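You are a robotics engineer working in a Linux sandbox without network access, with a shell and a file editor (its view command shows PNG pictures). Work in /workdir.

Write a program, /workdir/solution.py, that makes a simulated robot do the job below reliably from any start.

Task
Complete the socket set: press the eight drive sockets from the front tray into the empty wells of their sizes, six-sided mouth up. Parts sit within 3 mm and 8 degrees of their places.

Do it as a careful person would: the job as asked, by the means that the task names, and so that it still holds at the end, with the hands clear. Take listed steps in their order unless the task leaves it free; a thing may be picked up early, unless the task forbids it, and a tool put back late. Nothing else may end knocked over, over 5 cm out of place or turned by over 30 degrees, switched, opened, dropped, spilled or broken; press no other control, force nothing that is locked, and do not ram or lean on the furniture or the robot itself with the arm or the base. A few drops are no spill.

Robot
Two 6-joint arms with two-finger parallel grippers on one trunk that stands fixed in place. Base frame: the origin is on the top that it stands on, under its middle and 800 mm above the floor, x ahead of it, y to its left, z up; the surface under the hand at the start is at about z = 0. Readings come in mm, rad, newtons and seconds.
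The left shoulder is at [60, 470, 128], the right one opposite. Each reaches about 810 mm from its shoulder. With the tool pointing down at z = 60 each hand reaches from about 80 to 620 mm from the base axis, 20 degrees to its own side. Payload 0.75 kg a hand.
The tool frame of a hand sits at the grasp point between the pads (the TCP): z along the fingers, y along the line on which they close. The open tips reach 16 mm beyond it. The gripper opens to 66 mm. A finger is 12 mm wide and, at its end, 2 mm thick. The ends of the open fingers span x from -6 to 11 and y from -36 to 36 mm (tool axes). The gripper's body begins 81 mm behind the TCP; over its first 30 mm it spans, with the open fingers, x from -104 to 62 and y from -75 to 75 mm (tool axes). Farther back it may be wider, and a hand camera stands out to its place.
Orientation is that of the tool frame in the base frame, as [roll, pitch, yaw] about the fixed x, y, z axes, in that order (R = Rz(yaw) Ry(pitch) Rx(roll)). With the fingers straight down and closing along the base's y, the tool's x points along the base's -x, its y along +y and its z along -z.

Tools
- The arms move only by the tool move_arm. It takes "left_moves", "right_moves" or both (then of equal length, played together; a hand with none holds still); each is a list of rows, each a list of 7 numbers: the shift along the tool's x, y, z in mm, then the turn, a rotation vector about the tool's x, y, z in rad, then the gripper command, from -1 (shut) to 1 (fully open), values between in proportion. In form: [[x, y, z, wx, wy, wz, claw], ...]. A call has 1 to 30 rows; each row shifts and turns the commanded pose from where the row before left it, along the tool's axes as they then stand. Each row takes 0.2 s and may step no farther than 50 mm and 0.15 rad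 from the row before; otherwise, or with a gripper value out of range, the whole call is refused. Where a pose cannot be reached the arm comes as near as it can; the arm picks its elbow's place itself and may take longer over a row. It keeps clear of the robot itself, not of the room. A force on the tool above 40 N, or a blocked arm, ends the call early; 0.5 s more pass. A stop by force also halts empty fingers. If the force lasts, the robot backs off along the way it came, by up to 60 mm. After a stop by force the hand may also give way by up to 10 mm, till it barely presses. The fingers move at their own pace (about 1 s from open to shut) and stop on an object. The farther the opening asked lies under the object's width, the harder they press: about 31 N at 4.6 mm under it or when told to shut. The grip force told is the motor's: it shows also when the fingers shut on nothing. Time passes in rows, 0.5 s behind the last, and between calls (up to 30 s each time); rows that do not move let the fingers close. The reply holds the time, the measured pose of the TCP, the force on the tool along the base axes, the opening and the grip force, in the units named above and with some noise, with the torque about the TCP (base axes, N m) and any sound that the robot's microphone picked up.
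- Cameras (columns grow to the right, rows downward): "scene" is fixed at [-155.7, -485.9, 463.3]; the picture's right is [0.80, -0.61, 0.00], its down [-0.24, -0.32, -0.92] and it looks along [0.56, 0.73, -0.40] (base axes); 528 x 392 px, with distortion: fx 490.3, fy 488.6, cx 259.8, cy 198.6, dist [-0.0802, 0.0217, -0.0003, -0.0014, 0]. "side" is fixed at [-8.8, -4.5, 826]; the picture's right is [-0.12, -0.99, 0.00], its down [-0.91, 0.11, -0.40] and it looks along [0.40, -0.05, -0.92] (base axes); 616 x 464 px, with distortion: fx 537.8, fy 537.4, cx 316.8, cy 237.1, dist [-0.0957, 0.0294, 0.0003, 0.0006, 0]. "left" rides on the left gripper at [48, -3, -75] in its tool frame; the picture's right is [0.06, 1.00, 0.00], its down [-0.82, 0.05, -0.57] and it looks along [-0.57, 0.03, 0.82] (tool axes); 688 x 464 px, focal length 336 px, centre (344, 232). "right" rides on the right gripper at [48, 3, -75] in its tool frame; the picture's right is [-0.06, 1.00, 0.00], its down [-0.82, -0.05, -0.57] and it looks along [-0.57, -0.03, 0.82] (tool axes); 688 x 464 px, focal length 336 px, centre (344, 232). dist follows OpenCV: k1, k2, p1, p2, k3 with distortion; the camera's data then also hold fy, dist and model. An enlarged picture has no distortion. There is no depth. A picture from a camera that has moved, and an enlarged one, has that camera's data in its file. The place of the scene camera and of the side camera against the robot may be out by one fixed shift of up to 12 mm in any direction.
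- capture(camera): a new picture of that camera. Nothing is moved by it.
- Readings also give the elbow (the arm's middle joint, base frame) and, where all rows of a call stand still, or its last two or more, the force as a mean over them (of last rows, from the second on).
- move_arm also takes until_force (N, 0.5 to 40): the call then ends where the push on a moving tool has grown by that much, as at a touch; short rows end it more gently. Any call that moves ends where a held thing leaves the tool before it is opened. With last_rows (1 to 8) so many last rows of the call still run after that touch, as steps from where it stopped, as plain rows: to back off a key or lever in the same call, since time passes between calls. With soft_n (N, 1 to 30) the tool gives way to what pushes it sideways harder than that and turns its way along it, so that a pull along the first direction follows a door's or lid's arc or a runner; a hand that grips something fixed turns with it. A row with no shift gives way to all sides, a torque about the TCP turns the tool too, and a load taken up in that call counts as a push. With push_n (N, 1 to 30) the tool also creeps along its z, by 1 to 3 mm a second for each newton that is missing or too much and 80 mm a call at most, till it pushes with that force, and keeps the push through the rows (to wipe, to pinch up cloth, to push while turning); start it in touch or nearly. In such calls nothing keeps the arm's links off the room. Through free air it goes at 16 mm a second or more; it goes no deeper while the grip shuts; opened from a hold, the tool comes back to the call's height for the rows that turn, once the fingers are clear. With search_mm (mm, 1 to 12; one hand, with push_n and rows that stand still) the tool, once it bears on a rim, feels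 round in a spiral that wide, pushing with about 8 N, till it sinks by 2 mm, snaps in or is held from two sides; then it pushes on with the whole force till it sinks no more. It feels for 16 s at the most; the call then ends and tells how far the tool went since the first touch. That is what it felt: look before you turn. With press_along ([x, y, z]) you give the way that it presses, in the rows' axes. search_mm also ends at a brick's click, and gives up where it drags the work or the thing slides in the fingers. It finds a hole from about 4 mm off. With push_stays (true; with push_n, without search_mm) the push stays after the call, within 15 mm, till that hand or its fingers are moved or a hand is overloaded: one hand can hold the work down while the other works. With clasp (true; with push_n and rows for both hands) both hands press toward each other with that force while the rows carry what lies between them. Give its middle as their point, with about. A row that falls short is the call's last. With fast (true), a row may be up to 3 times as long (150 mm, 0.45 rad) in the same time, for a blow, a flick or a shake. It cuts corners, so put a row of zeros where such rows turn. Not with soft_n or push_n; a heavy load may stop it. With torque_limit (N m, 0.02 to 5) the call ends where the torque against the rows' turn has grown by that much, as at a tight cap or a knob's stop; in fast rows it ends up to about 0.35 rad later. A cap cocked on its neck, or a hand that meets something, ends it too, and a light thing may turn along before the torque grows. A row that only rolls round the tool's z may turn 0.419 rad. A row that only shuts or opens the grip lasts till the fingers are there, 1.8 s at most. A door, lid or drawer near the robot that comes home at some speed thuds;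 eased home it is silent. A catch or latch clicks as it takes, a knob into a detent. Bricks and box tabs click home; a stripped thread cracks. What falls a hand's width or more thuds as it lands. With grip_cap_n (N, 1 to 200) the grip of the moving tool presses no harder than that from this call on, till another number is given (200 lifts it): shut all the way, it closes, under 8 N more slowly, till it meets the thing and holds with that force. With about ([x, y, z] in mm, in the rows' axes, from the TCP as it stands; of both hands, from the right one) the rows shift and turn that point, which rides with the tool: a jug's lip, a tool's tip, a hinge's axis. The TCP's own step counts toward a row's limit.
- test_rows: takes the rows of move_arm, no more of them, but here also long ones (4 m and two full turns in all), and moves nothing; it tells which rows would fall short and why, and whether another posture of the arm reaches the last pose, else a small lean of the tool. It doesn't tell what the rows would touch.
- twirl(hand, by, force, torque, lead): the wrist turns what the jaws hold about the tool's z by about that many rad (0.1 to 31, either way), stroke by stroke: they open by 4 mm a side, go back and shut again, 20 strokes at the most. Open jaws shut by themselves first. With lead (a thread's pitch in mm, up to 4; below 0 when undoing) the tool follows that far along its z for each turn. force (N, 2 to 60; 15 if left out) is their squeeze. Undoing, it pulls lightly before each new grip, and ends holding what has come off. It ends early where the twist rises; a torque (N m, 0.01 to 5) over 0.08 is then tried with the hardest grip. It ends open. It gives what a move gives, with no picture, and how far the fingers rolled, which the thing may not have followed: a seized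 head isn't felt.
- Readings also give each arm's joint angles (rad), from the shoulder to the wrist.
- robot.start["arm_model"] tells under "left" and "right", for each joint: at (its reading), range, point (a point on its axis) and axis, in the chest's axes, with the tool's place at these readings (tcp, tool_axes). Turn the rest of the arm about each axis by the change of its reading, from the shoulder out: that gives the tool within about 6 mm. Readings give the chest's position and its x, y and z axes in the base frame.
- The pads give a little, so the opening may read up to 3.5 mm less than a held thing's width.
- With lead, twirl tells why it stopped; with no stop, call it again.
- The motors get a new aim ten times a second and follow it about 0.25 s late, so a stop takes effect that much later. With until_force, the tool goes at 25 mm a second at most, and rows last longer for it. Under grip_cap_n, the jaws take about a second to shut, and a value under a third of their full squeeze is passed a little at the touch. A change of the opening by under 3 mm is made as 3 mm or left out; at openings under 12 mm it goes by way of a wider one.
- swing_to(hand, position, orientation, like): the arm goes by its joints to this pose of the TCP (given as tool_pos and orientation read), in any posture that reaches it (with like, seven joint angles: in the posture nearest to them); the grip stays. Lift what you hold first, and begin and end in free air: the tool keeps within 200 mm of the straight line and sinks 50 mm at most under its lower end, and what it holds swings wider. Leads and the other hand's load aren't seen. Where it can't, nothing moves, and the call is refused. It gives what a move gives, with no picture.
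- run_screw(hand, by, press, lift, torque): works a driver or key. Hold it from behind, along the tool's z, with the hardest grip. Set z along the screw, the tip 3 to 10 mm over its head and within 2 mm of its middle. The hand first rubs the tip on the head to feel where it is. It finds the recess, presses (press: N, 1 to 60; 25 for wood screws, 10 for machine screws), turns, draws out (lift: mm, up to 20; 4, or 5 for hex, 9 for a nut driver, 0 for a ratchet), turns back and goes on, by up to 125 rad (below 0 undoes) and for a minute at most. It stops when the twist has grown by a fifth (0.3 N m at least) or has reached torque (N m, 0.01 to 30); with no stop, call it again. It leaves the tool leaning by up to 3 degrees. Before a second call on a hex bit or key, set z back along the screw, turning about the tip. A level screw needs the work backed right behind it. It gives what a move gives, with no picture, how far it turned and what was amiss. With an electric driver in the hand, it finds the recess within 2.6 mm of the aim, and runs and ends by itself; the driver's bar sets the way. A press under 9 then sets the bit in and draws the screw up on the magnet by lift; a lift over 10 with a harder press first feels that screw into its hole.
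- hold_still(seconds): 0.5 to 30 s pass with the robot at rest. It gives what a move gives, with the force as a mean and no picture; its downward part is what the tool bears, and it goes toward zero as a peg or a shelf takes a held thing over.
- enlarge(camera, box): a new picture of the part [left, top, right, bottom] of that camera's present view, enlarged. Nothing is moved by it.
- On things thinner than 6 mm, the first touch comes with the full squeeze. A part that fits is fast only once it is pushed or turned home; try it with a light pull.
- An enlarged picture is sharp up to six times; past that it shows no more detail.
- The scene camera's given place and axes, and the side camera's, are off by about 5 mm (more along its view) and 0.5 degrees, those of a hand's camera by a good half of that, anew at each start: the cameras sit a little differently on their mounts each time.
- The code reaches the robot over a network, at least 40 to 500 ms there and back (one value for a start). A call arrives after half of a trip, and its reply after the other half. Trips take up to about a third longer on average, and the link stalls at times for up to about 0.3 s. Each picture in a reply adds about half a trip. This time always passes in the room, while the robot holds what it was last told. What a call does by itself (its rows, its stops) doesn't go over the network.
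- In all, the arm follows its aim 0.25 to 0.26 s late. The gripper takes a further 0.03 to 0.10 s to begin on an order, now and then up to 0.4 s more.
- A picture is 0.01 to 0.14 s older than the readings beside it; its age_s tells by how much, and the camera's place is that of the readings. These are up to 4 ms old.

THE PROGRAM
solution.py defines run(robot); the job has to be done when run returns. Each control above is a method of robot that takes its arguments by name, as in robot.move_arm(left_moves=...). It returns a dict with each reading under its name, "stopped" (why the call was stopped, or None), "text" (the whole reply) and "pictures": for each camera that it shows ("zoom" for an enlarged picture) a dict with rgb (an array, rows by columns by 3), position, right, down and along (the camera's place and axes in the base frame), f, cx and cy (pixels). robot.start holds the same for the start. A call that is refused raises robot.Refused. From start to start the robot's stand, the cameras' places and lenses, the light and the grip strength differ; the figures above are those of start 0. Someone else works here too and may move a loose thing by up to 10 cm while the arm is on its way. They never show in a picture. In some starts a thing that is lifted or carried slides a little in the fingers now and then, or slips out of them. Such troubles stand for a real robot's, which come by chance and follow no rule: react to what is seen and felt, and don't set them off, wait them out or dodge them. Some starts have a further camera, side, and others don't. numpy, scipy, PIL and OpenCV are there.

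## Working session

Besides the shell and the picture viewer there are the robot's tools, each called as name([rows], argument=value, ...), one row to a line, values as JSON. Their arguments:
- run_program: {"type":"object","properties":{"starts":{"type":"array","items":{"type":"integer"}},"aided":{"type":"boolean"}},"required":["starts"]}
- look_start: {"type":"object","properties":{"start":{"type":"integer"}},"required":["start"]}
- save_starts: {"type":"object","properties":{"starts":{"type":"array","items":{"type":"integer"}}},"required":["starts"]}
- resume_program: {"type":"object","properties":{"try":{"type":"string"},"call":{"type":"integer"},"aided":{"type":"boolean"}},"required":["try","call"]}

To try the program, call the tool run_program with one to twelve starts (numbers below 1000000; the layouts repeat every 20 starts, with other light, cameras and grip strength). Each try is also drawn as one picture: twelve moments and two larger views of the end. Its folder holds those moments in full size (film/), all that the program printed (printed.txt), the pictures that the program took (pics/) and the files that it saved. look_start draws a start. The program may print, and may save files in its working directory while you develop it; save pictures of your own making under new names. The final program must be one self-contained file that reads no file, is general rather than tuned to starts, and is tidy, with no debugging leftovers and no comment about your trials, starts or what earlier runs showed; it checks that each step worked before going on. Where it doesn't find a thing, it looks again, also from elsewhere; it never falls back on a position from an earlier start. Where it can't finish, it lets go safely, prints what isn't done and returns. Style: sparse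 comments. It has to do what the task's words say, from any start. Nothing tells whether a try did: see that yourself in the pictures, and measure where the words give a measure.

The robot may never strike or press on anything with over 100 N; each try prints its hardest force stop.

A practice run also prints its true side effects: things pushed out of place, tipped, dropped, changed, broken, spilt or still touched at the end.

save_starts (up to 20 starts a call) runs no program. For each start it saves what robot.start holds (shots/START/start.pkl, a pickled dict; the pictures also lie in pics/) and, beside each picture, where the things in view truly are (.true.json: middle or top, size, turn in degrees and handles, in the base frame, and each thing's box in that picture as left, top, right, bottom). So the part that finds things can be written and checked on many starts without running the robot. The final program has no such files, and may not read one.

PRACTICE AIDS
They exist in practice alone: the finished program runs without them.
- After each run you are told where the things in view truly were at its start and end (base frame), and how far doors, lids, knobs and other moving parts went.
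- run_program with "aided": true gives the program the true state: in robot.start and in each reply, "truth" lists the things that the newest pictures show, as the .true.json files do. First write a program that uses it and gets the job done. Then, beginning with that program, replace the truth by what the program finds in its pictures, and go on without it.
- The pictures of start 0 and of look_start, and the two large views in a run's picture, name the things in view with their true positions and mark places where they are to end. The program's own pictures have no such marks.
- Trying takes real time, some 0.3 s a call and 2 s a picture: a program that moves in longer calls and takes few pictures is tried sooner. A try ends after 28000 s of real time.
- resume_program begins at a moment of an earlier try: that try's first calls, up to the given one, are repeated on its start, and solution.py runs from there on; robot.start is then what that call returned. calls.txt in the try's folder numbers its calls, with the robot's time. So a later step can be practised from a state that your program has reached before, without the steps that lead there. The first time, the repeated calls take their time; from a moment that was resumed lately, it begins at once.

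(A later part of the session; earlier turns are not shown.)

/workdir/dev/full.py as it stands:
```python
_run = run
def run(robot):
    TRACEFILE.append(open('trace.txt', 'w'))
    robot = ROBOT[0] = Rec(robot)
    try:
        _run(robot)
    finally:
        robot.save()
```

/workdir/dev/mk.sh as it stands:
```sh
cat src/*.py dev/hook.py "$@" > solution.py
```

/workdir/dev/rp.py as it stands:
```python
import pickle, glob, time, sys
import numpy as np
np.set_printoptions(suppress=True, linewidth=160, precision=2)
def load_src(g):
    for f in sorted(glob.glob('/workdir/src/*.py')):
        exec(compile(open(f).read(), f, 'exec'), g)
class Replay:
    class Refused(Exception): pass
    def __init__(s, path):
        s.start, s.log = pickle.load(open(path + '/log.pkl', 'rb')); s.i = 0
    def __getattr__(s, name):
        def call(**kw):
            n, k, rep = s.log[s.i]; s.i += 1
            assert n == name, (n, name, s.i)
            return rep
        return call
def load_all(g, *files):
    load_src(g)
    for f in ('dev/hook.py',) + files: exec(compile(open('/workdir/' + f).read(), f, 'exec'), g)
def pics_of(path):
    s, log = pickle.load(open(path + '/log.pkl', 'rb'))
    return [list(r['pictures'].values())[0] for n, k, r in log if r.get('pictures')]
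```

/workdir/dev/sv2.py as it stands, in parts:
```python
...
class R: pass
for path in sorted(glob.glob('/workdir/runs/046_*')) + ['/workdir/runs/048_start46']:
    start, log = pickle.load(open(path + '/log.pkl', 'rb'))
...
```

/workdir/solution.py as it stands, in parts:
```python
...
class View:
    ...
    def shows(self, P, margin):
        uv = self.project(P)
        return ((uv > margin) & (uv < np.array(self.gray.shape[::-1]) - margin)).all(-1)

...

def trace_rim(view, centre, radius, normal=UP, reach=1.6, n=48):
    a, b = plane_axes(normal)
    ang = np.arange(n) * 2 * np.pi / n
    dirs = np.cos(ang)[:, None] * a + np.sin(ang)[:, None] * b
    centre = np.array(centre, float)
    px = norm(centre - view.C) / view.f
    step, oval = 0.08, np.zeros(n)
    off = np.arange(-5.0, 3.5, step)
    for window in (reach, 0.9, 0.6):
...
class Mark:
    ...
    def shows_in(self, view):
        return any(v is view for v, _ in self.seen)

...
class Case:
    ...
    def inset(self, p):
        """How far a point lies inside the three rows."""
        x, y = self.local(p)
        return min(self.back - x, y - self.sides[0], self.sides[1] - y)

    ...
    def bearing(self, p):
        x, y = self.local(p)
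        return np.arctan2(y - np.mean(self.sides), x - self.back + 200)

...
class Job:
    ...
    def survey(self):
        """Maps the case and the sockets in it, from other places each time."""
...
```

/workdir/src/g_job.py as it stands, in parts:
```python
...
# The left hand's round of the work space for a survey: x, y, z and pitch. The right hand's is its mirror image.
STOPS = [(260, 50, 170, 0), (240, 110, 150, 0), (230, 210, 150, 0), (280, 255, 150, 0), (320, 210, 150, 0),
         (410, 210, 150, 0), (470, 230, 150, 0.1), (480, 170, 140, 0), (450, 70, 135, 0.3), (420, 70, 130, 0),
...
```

run_program(starts=[46,41,43,47], aided=true)

```text
start 46: the program ran to its end; ended at 107 s after 68 calls; force stops 0; side effects: none; picture: runs/049_start46/film.png
truly, at the start (base frame, mm): three-eighths drive socket middle [311.0, 108.0, 23.0], turned -90.0 degrees; three-eighths drive socket middle [310.0, -64.0, 23.0], turned -90.0 degrees; three-eighths drive socket middle [310.0, 22.0, 23.0], turned 83.0 degrees; three-eighths drive socket middle [329.0, 151.0, 21.0], turned 83.0 degrees; three-eighths drive socket middle [310.0, -150.0, 21.0], turned 78.0 degrees; three-eighths drive socket middle [328.0, -21.0, 21.0], turned 87.0 degrees; quarter drive socket middle [329.0, 65.0, 20.0], turned 80.0 degrees; quarter drive socket middle [320.0, -116.0, 20.0], turned -9.0 degrees; small ratchet release button middle [402.0, 163.0, 36.0], slid to -0.0 (shut 0.0, open 2.0); small ratchet reversing lever middle [401.0, 144.0, 36.0], turned to -24.0 degrees (shut -24.0, open 24.0); quarter drive socket middle [379.0, 220.0, 26.0], turned -42.0 degrees; quarter drive socket middle [360.0, 220.0, 26.0], turned 89.0 degrees; quarter drive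 socket middle [401.0, 218.0, 26.0], turned 150.0 degrees; quarter drive socket middle [341.0, 220.0, 26.0], turned 88.0 degrees; small ratchet middle [402.0, 102.0, 30.0], turned -90.0 degrees; quarter drive socket middle [324.0, 220.0, 26.0], turned 90.0 degrees
truly, at the end (base frame, mm): three-eighths drive socket middle [311.0, 108.0, 23.0], turned -90.0 degrees; three-eighths drive socket middle [310.0, -64.0, 23.0], turned -90.0 degrees; three-eighths drive socket middle [310.0, 22.0, 23.0], turned 83.0 degrees; three-eighths drive socket middle [329.0, 151.0, 21.0], turned 83.0 degrees; three-eighths drive socket middle [310.0, -150.0, 21.0], turned 78.0 degrees; three-eighths drive socket middle [328.0, -21.0, 21.0], turned 87.0 degrees; quarter drive socket middle [329.0, 65.0, 20.0], turned 80.0 degrees; quarter drive socket middle [320.0, -116.0, 20.0], turned -9.0 degrees; socket set case middle [377.0, 0.0, 20.0], turned -90.0 degrees; nylon pouch middle [433.0, -106.0, 28.0]; bit clip middle [454.0, -13.0, 22.0], turned -90.0 degrees; spinner handle middle [435.0, 93.0, 24.0], turned -102.0 degrees; quarter drive socket middle [342.0, -218.0, 26.0], turned 153.0 degrees; quarter drive socket middle [309.0, -218.0, 26.0], turned -12.0 degrees; quarter drive socket middle [360.0, -218.0, 26.0], turned 87.0 degrees; quarter drive socket middle [294.0, -218.0, 26.0], turned 159.0 degrees
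truly, parts that move: small ratchet release button slides from 0 (shut) to 2 (open) mm: -0 at the start, -0 to -0 on the way, -0 at the end; small ratchet reversing lever turns from -24 (shut) to 24 (open) degrees: -24 at the start, -24 to -24 on the way, -24 at the end; large ratchet release button slides from 0 (shut) to 2 (open) mm: -0 at the start, -0 to -0 on the way, -0 at the end; large ratchet reversing lever turns from -24 (shut) to 24 (open) degrees: -24 at the start, -24 to -24 on the way, -24 at the end
survey True 35 48 least [4, 4, 4, 4, 4, 4, 4, 4, 4, 4, 4, 4] both 14 width 436.45182847969306

start 41: the program ran to its end; ended at 105 s after 68 calls; force stops 0; side effects: none; picture: runs/049_start41/film.png
truly, at the start (base frame, mm): three-eighths drive socket middle [261.0, 58.0, 23.0], turned -90.0 degrees; three-eighths drive socket middle [260.0, -114.0, 23.0], turned -90.0 degrees; three-eighths drive socket middle [260.0, -28.0, 23.0], turned 83.0 degrees; three-eighths drive socket middle [279.0, 101.0, 21.0], turned 83.0 degrees; three-eighths drive socket middle [260.0, -200.0, 21.0], turned 78.0 degrees; three-eighths drive socket middle [278.0, -71.0, 21.0], turned 87.0 degrees; quarter drive socket middle [279.0, 15.0, 20.0], turned 80.0 degrees; quarter drive socket middle [270.0, -166.0, 20.0], turned -9.0 degrees; quarter drive socket middle [350.0, -268.0, 26.0], turned 6.0 degrees; quarter drive socket middle [329.0, -268.0, 26.0], turned -115.0 degrees; quarter drive socket middle [310.0, -268.0, 26.0], turned 87.0 degrees; three-eighths drive socket middle [390.0, -268.0, 25.0], turned 120.0 degrees; quarter drive socket middle [292.0, -268.0, 26.0], turned 153.0 degrees; nylon pouch middle [383.0, -156.0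, 28.0]; small ratchet reversing lever middle [351.0, 94.0, 36.0], turned to -24.0 degrees (shut -24.0, open 24.0); three-eighths drive socket middle [412.0, -268.0, 25.0], turned -112.0 degrees
truly, at the end (base frame, mm): three-eighths drive socket middle [261.0, 58.0, 23.0], turned -90.0 degrees; three-eighths drive socket middle [260.0, -114.0, 23.0], turned -90.0 degrees; three-eighths drive socket middle [260.0, -28.0, 23.0], turned 83.0 degrees; three-eighths drive socket middle [279.0, 101.0, 21.0], turned 83.0 degrees; three-eighths drive socket middle [260.0, -200.0, 21.0], turned 78.0 degrees; three-eighths drive socket middle [278.0, -71.0, 21.0], turned 87.0 degrees; quarter drive socket middle [279.0, 15.0, 20.0], turned 80.0 degrees; quarter drive socket middle [270.0, -166.0, 20.0], turned -9.0 degrees; socket set case middle [327.0, -50.0, 20.0], turned -90.0 degrees; bit clip middle [404.0, -63.0, 22.0], turned -90.0 degrees; spinner handle middle [385.0, 43.0, 24.0], turned -102.0 degrees; small ratchet middle [352.0, 52.0, 30.0], turned -90.0 degrees; nylon pouch middle [383.0, -156.0, 28.0]; large ratchet middle [420.0, 31.0, 28.0], turned -90.0 degrees; three-eighths drive socket middle [459.0, -52.0, 23.0], turned -27.0 degrees; small ratchet reversing lever middle [351.0, 94.0, 36.0], turned to -24.0 degrees (shut -24.0, open 24.0)
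truly, parts that move: small ratchet reversing lever turns from -24 (shut) to 24 (open) degrees: -24 at the start, -24 to -24 on the way, -24 at the end; small ratchet release button slides from 0 (shut) to 2 (open) mm: -0 at the start, -0 to -0 on the way, -0 at the end; large ratchet release button slides from 0 (shut) to 2 (open) mm: -0 at the start, -0 to -0 on the way, -0 at the end; large ratchet reversing lever turns from -24 (shut) to 24 (open) degrees: -24 at the start, -24 to -24 on the way, -24 at the end
survey True 34 51 least [2, 3, 3, 3, 3, 3, 3, 3, 4, 4, 4, 4] both 12 width 436.2415776911258

start 43: the program ran to its end; ended at 98 s after 68 calls; force stops 0; side effects: none; picture: runs/049_start43/film.png
truly, at the start (base frame, mm): three-eighths drive socket middle [311.0, 108.0, 23.0], turned -90.0 degrees; three-eighths drive socket middle [310.0, -64.0, 23.0], turned -90.0 degrees; three-eighths drive socket middle [310.0, 22.0, 23.0], turned 83.0 degrees; three-eighths drive socket middle [329.0, 151.0, 21.0], turned 83.0 degrees; three-eighths drive socket middle [310.0, -150.0, 21.0], turned 78.0 degrees; three-eighths drive socket middle [328.0, -21.0, 21.0], turned 87.0 degrees; quarter drive socket middle [329.0, 65.0, 20.0], turned 80.0 degrees; quarter drive socket middle [320.0, -116.0, 20.0], turned -9.0 degrees; quarter drive socket middle [309.0, -218.0, 26.0], turned -12.0 degrees; quarter drive socket middle [342.0, -218.0, 26.0], turned 153.0 degrees; quarter drive socket middle [294.0, -218.0, 26.0], turned 159.0 degrees; quarter drive socket middle [360.0, -218.0, 26.0], turned 87.0 degrees; quarter drive socket middle [279.0, -218.0, 26.0], turned -173.0 degrees; small ratchet reversing lever middle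 [401.0, 144.0, 36.0], turned to -24.0 degrees (shut -24.0, open 24.0); quarter drive socket middle [264.0, -218.0, 26.0], turned -21.0 degrees; quarter drive socket middle [379.0, -218.0, 26.0], turned -115.0 degrees
truly, at the end (base frame, mm): three-eighths drive socket middle [311.0, 108.0, 23.0], turned -90.0 degrees; three-eighths drive socket middle [310.0, -64.0, 23.0], turned -90.0 degrees; three-eighths drive socket middle [310.0, 22.0, 23.0], turned 83.0 degrees; three-eighths drive socket middle [329.0, 151.0, 21.0], turned 83.0 degrees; three-eighths drive socket middle [310.0, -150.0, 21.0], turned 78.0 degrees; three-eighths drive socket middle [328.0, -21.0, 21.0], turned 87.0 degrees; quarter drive socket middle [329.0, 65.0, 20.0], turned 80.0 degrees; quarter drive socket middle [320.0, -116.0, 20.0], turned -9.0 degrees; socket set case middle [377.0, 0.0, 20.0], turned -90.0 degrees; nylon pouch middle [433.0, -106.0, 28.0]; bit clip middle [454.0, -13.0, 22.0], turned -90.0 degrees; spinner handle middle [435.0, 93.0, 24.0], turned -102.0 degrees; quarter drive socket middle [342.0, -218.0, 26.0], turned 153.0 degrees; quarter drive socket middle [309.0, -218.0, 26.0], turned -12.0 degrees; quarter drive socket middle [360.0, -218.0, 26.0], turned 87.0 degrees; quarter drive socket middle [294.0, -218.0, 26.0], turned 159.0 degrees
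truly, parts that move: small ratchet reversing lever turns from -24 (shut) to 24 (open) degrees: -24 at the start, -24 to -24 on the way, -24 at the end; small ratchet release button slides from 0 (shut) to 2 (open) mm: -0 at the start, -0 to -0 on the way, -0 at the end; large ratchet release button slides from 0 (shut) to 2 (open) mm: -0 at the start, -0 to -0 on the way, -0 at the end; large ratchet reversing lever turns from -24 (shut) to 24 (open) degrees: -24 at the start, -24 to -24 on the way, -24 at the end
survey True 35 46 least [3, 3, 4, 4, 4, 4, 4, 4, 4, 4, 4, 4] both 13 width 436.58082585426644

start 47: the program ran to its end; ended at 83 s after 68 calls; force stops 0; side effects: none; picture: runs/049_start47/film.png
truly, at the start (base frame, mm): three-eighths drive socket middle [261.0, 58.0, 23.0], turned -90.0 degrees; three-eighths drive socket middle [260.0, -114.0, 23.0], turned -90.0 degrees; three-eighths drive socket middle [260.0, -28.0, 23.0], turned 83.0 degrees; three-eighths drive socket middle [279.0, 101.0, 21.0], turned 83.0 degrees; three-eighths drive socket middle [260.0, -200.0, 21.0], turned 78.0 degrees; three-eighths drive socket middle [278.0, -71.0, 21.0], turned 87.0 degrees; quarter drive socket middle [279.0, 15.0, 20.0], turned 80.0 degrees; quarter drive socket middle [270.0, -166.0, 20.0], turned -9.0 degrees; small ratchet reversing lever middle [351.0, 94.0, 36.0], turned to -24.0 degrees (shut -24.0, open 24.0); small ratchet middle [352.0, 52.0, 30.0], turned -90.0 degrees; small ratchet release button middle [352.0, 113.0, 36.0], slid to -0.0 (shut 0.0, open 2.0); large ratchet reversing lever middle [419.0, 92.0, 36.0], turned to -24.0 degrees (shut -24.0, open 24.0); three-eighths drive socket middle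 [390.0, -268.0, 25.0], turned 120.0 degrees; three-eighths drive socket middle [412.0, -268.0, 25.0], turned -112.0 degrees; quarter drive socket middle [350.0, -268.0, 26.0], turned 6.0 degrees; large ratchet release button middle [421.0, 116.0, 36.0], slid to -0.0 (shut 0.0, open 2.0)
truly, at the end (base frame, mm): three-eighths drive socket middle [261.0, 58.0, 23.0], turned -90.0 degrees; three-eighths drive socket middle [260.0, -114.0, 23.0], turned -90.0 degrees; three-eighths drive socket middle [260.0, -28.0, 23.0], turned 83.0 degrees; three-eighths drive socket middle [279.0, 101.0, 21.0], turned 83.0 degrees; three-eighths drive socket middle [260.0, -200.0, 21.0], turned 78.0 degrees; three-eighths drive socket middle [278.0, -71.0, 21.0], turned 87.0 degrees; quarter drive socket middle [279.0, 15.0, 20.0], turned 80.0 degrees; quarter drive socket middle [270.0, -166.0, 20.0], turned -9.0 degrees; socket set case middle [327.0, -50.0, 20.0], turned -90.0 degrees; spinner handle middle [385.0, 43.0, 24.0], turned -102.0 degrees; bit clip middle [404.0, -63.0, 22.0], turned -90.0 degrees; small ratchet middle [352.0, 52.0, 30.0], turned -90.0 degrees; nylon pouch middle [383.0, -156.0, 28.0]; large ratchet middle [420.0, 31.0, 28.0], turned -90.0 degrees; small ratchet reversing lever middle [351.0, 94.0, 36.0], turned to -24.0 degrees (shut -24.0, open 24.0); three-eighths drive socket middle [459.0, -52.0, 23.0], turned -27.0 degrees
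truly, parts that move: small ratchet reversing lever turns from -24 (shut) to 24 (open) degrees: -24 at the start, -24 to -24 on the way, -24 at the end; small ratchet release button slides from 0 (shut) to 2 (open) mm: -0 at the start, -0 to -0 on the way, -0 at the end; large ratchet reversing lever turns from -24 (shut) to 24 (open) degrees: -24 at the start, -24 to -24 on the way, -24 at the end; large ratchet release button slides from 0 (shut) to 2 (open) mm: -0 at the start, -0 to -0 on the way, -0 at the end
survey True 35 50 least [2, 2, 2, 3, 3, 3, 3, 3, 3, 3, 4, 4] both 10 width 437.5166122883494
```

```bash
cd /workdir && cp dev/solution_047.py solution.py && python - <<'E'
import cv2,numpy as np,glob
fs=sorted(glob.glob('/workdir/runs/049_start41/pics/*_right.png'))[1:7]
ims=[cv2.resize(cv2.imread(f),(516,348),interpolation=cv2.INTER_AREA) for f in fs]
cv2.imwrite('/workdir/v/s41.png',np.vstack([np.hstack(ims[i:i+3]) for i in range(0,6,3)]))
E
cd dev; cat > sv6.py <<'E'
from rp import *
g = {}; load_all(g); g['KEEP'] = lambda *a: None; g['VERBOSE'][0] = False
rob = g['Rec'](Replay('/workdir/runs/' + sys.argv[1])); job = g['Job'](rob); job.survey(); c = job.case
for m in sorted((m for m in job.map.marks if abs(c.inset(m.p)) < 12), key=lambda m: c.bearing(m.p))[:9]:
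    print(m.p.round(), '%.1f' % m.mid, [v.arm.views.index(v) for v, _ in m.seen], end='   ')
    for k, v in enumerate(job.arms[1].views[:6]):
        if v.shows(m.p, 0) and not m.shows_in(v):
            r = g['trace_rim'](v, m.p, m.outer, reach=1.8)
            print('| v%d' % k, r and 'c%.2f b%.2f o%.3f br%.0f dm%.2f' % (r.cover, r.both, r.oval, r.bright, r.mid - m.mid), end='')
    print()
E
python sv6.py 049_start41
```

```text
[ 214. -268.   37.] 4.2 [2]   
[ 229. -268.   38.] 4.8 [1, 2]   
[ 244. -268.   38.] 5.2 [1, 2, 3]   
[ 259. -267.   38.] 5.7 [1, 2, 3]   
[ 292. -267.   38.] 6.9 [1, 2, 3, 4]   
[ 310. -267.   38.] 7.5 [2, 3, 4]   | v0 c0.56 b0.50 o0.013 br221 dm0.19| v1 None
[ 329. -267.   38.] 8.1 [2, 3, 4]   | v0 c1.00 b0.94 o0.024 br214 dm0.09| v1 None
[ 350. -267.   38.] 8.7 [2, 3, 4]   | v0 c0.75 b0.67 o0.023 br209 dm-0.06| v1 None
[ 390. -267.   38.] 4.8 [3, 4, 5, 2]   | v0 None| v1 None
```

View /workdir/v/s41.png

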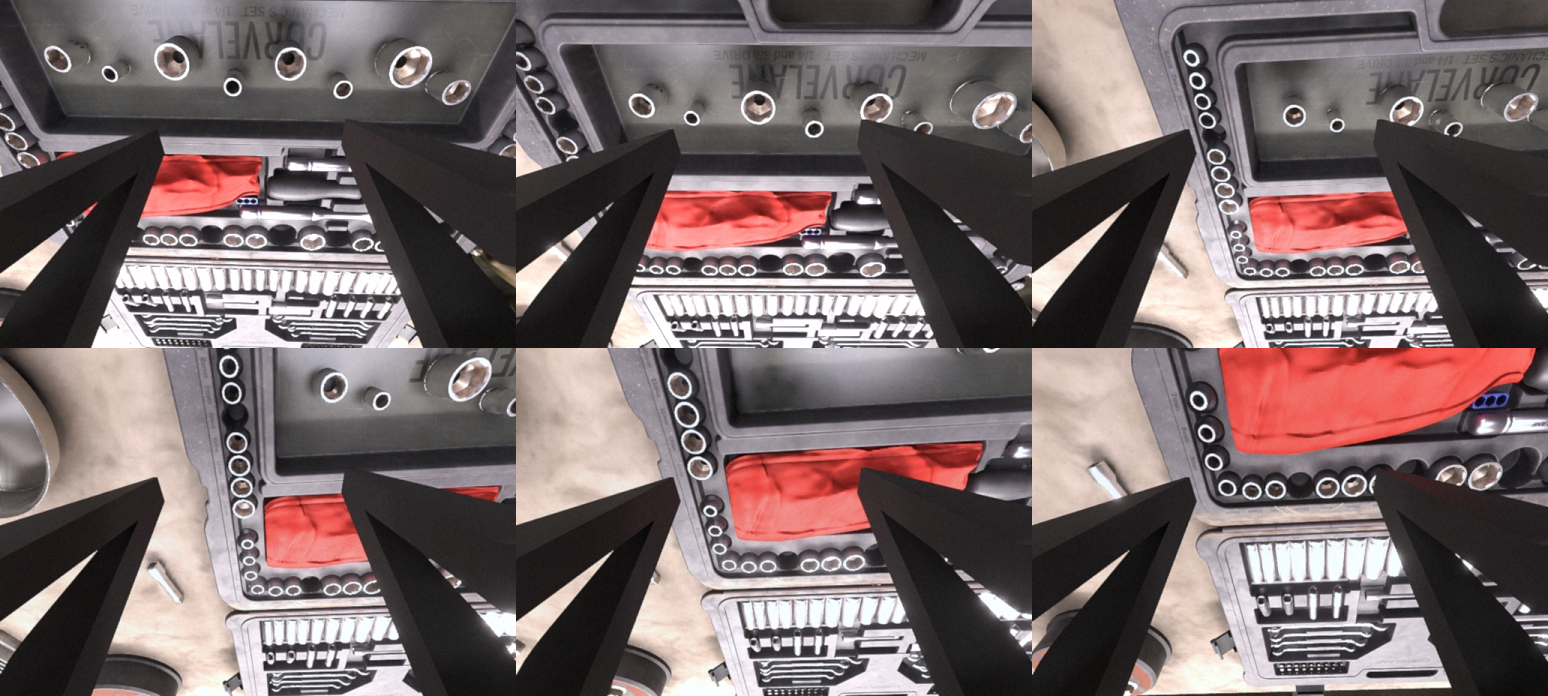

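```bash
cd /workdir && sed -i 's/(280, 255, 150, 0), (320, 210, 150, 0)/(245, 255, 150, 0), (320, 210, 150, 0)/' src/g_job.py && grep -n -A3 '^STOPS' src/g_job.py; python - <<'E'
import json,glob
for f in sorted(glob.glob('/workdir/runs/047_start47/pics/*.json')):
    n=f.split('/')[-1][:-5]
    if 'zoom' not in n and int(n[:3])>62: print(n,[round(x) for x in json.load(open(f))['position']],end='; ')
E
```

```text
9:STOPS = [(260, 50, 170, 0), (240, 110, 150, 0), (230, 210, 150, 0), (245, 255, 150, 0), (320, 210, 150, 0),
10-         (410, 210, 150, 0), (470, 230, 150, 0.1), (480, 170, 140, 0), (450, 70, 135, 0.3), (420, 70, 130, 0),
11-         (330, 50, 140, 0)]
12-
134_left [256, -21, 147]; 152_left [382, 158, 151]; 185_left [238, -52, 139]; 202_left [446, 110, 144]; 236_left [251, 141, 148]; 253_left [448, 172, 154]; 289_right [262, -33, 146]; 305_right [226, -261, 154]; 367_right [240, -77, 151]; 384_right [446, -156, 157]; 419_right [243, -5, 139]; 423_right [256, -202, 234]; 426_right [258, -142, 235]; 429_right [258, -76, 234]; 433_left [258, 103, 236]; 437_left [258, 40, 236]; 440_left [257, -6, 236]; 444_right [230, -243, 150]; 461_right [449, -252, 155]; 494_right [243, -210, 147]; 527_right [269, -203, 234]; 530_right [271, -141, 235]; 533_right [273, -76, 235]; 538_left [271, 103, 237]; 541_left [270, 38, 235]; 544_left [270, -1, 235]; 547_left [233, -32, 152]; 566_left [178, 160, 155]; 614_right [290, -6, 138]; 629_right [447, -84, 148]; 699_right [244, -203, 236]; 702_right [246, -141, 235]; 705_right [248, -75, 236]; 709_left [245, 102, 236]; 712_left [245, 38, 235]; 715_left [246, -11, 235]; 720_right [220, -72, 143]; 736_right [448, -85, 145]; 
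```

```bash
cd /workdir && python - <<'E'
import cv2,numpy as np,glob
d='/workdir/runs/047_start47/pics/'
ims=[cv2.resize(cv2.imread(d+f+'.png'),(516,348),interpolation=cv2.INTER_AREA) for f in ('419_right','429_right','440_left','614_right','629_right','715_left')]
cv2.imwrite('/workdir/v/s47.png',np.vstack([np.hstack(ims[i:i+3]) for i in range(0,6,3)]))
E
```

```text
(no output)
```

View /workdir/v/s47.png

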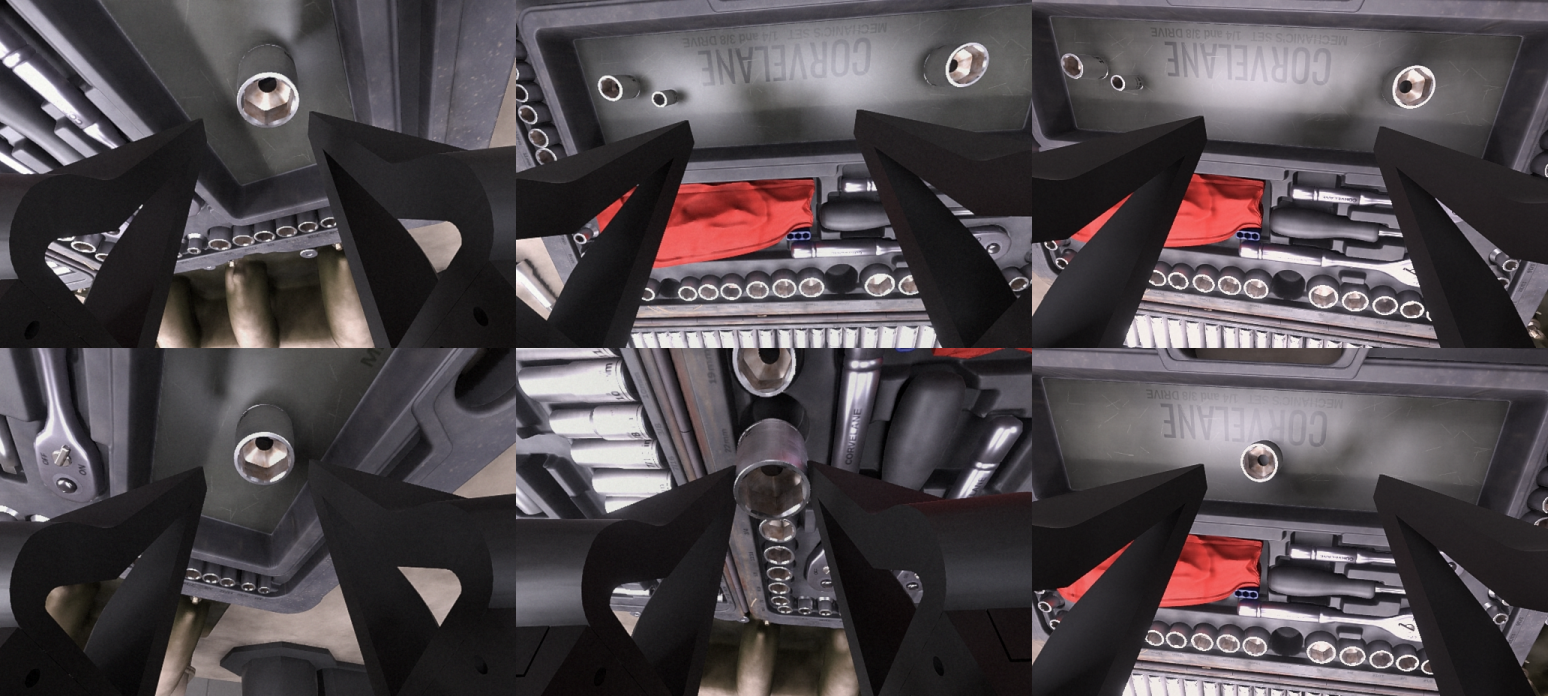

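```bash
cd /workdir && rm -f runs/046_*/log.pkl runs/046_*/*.job; sh dev/mk.sh dev/full.py; python -c "import solution"
```

```text
(no output)
```

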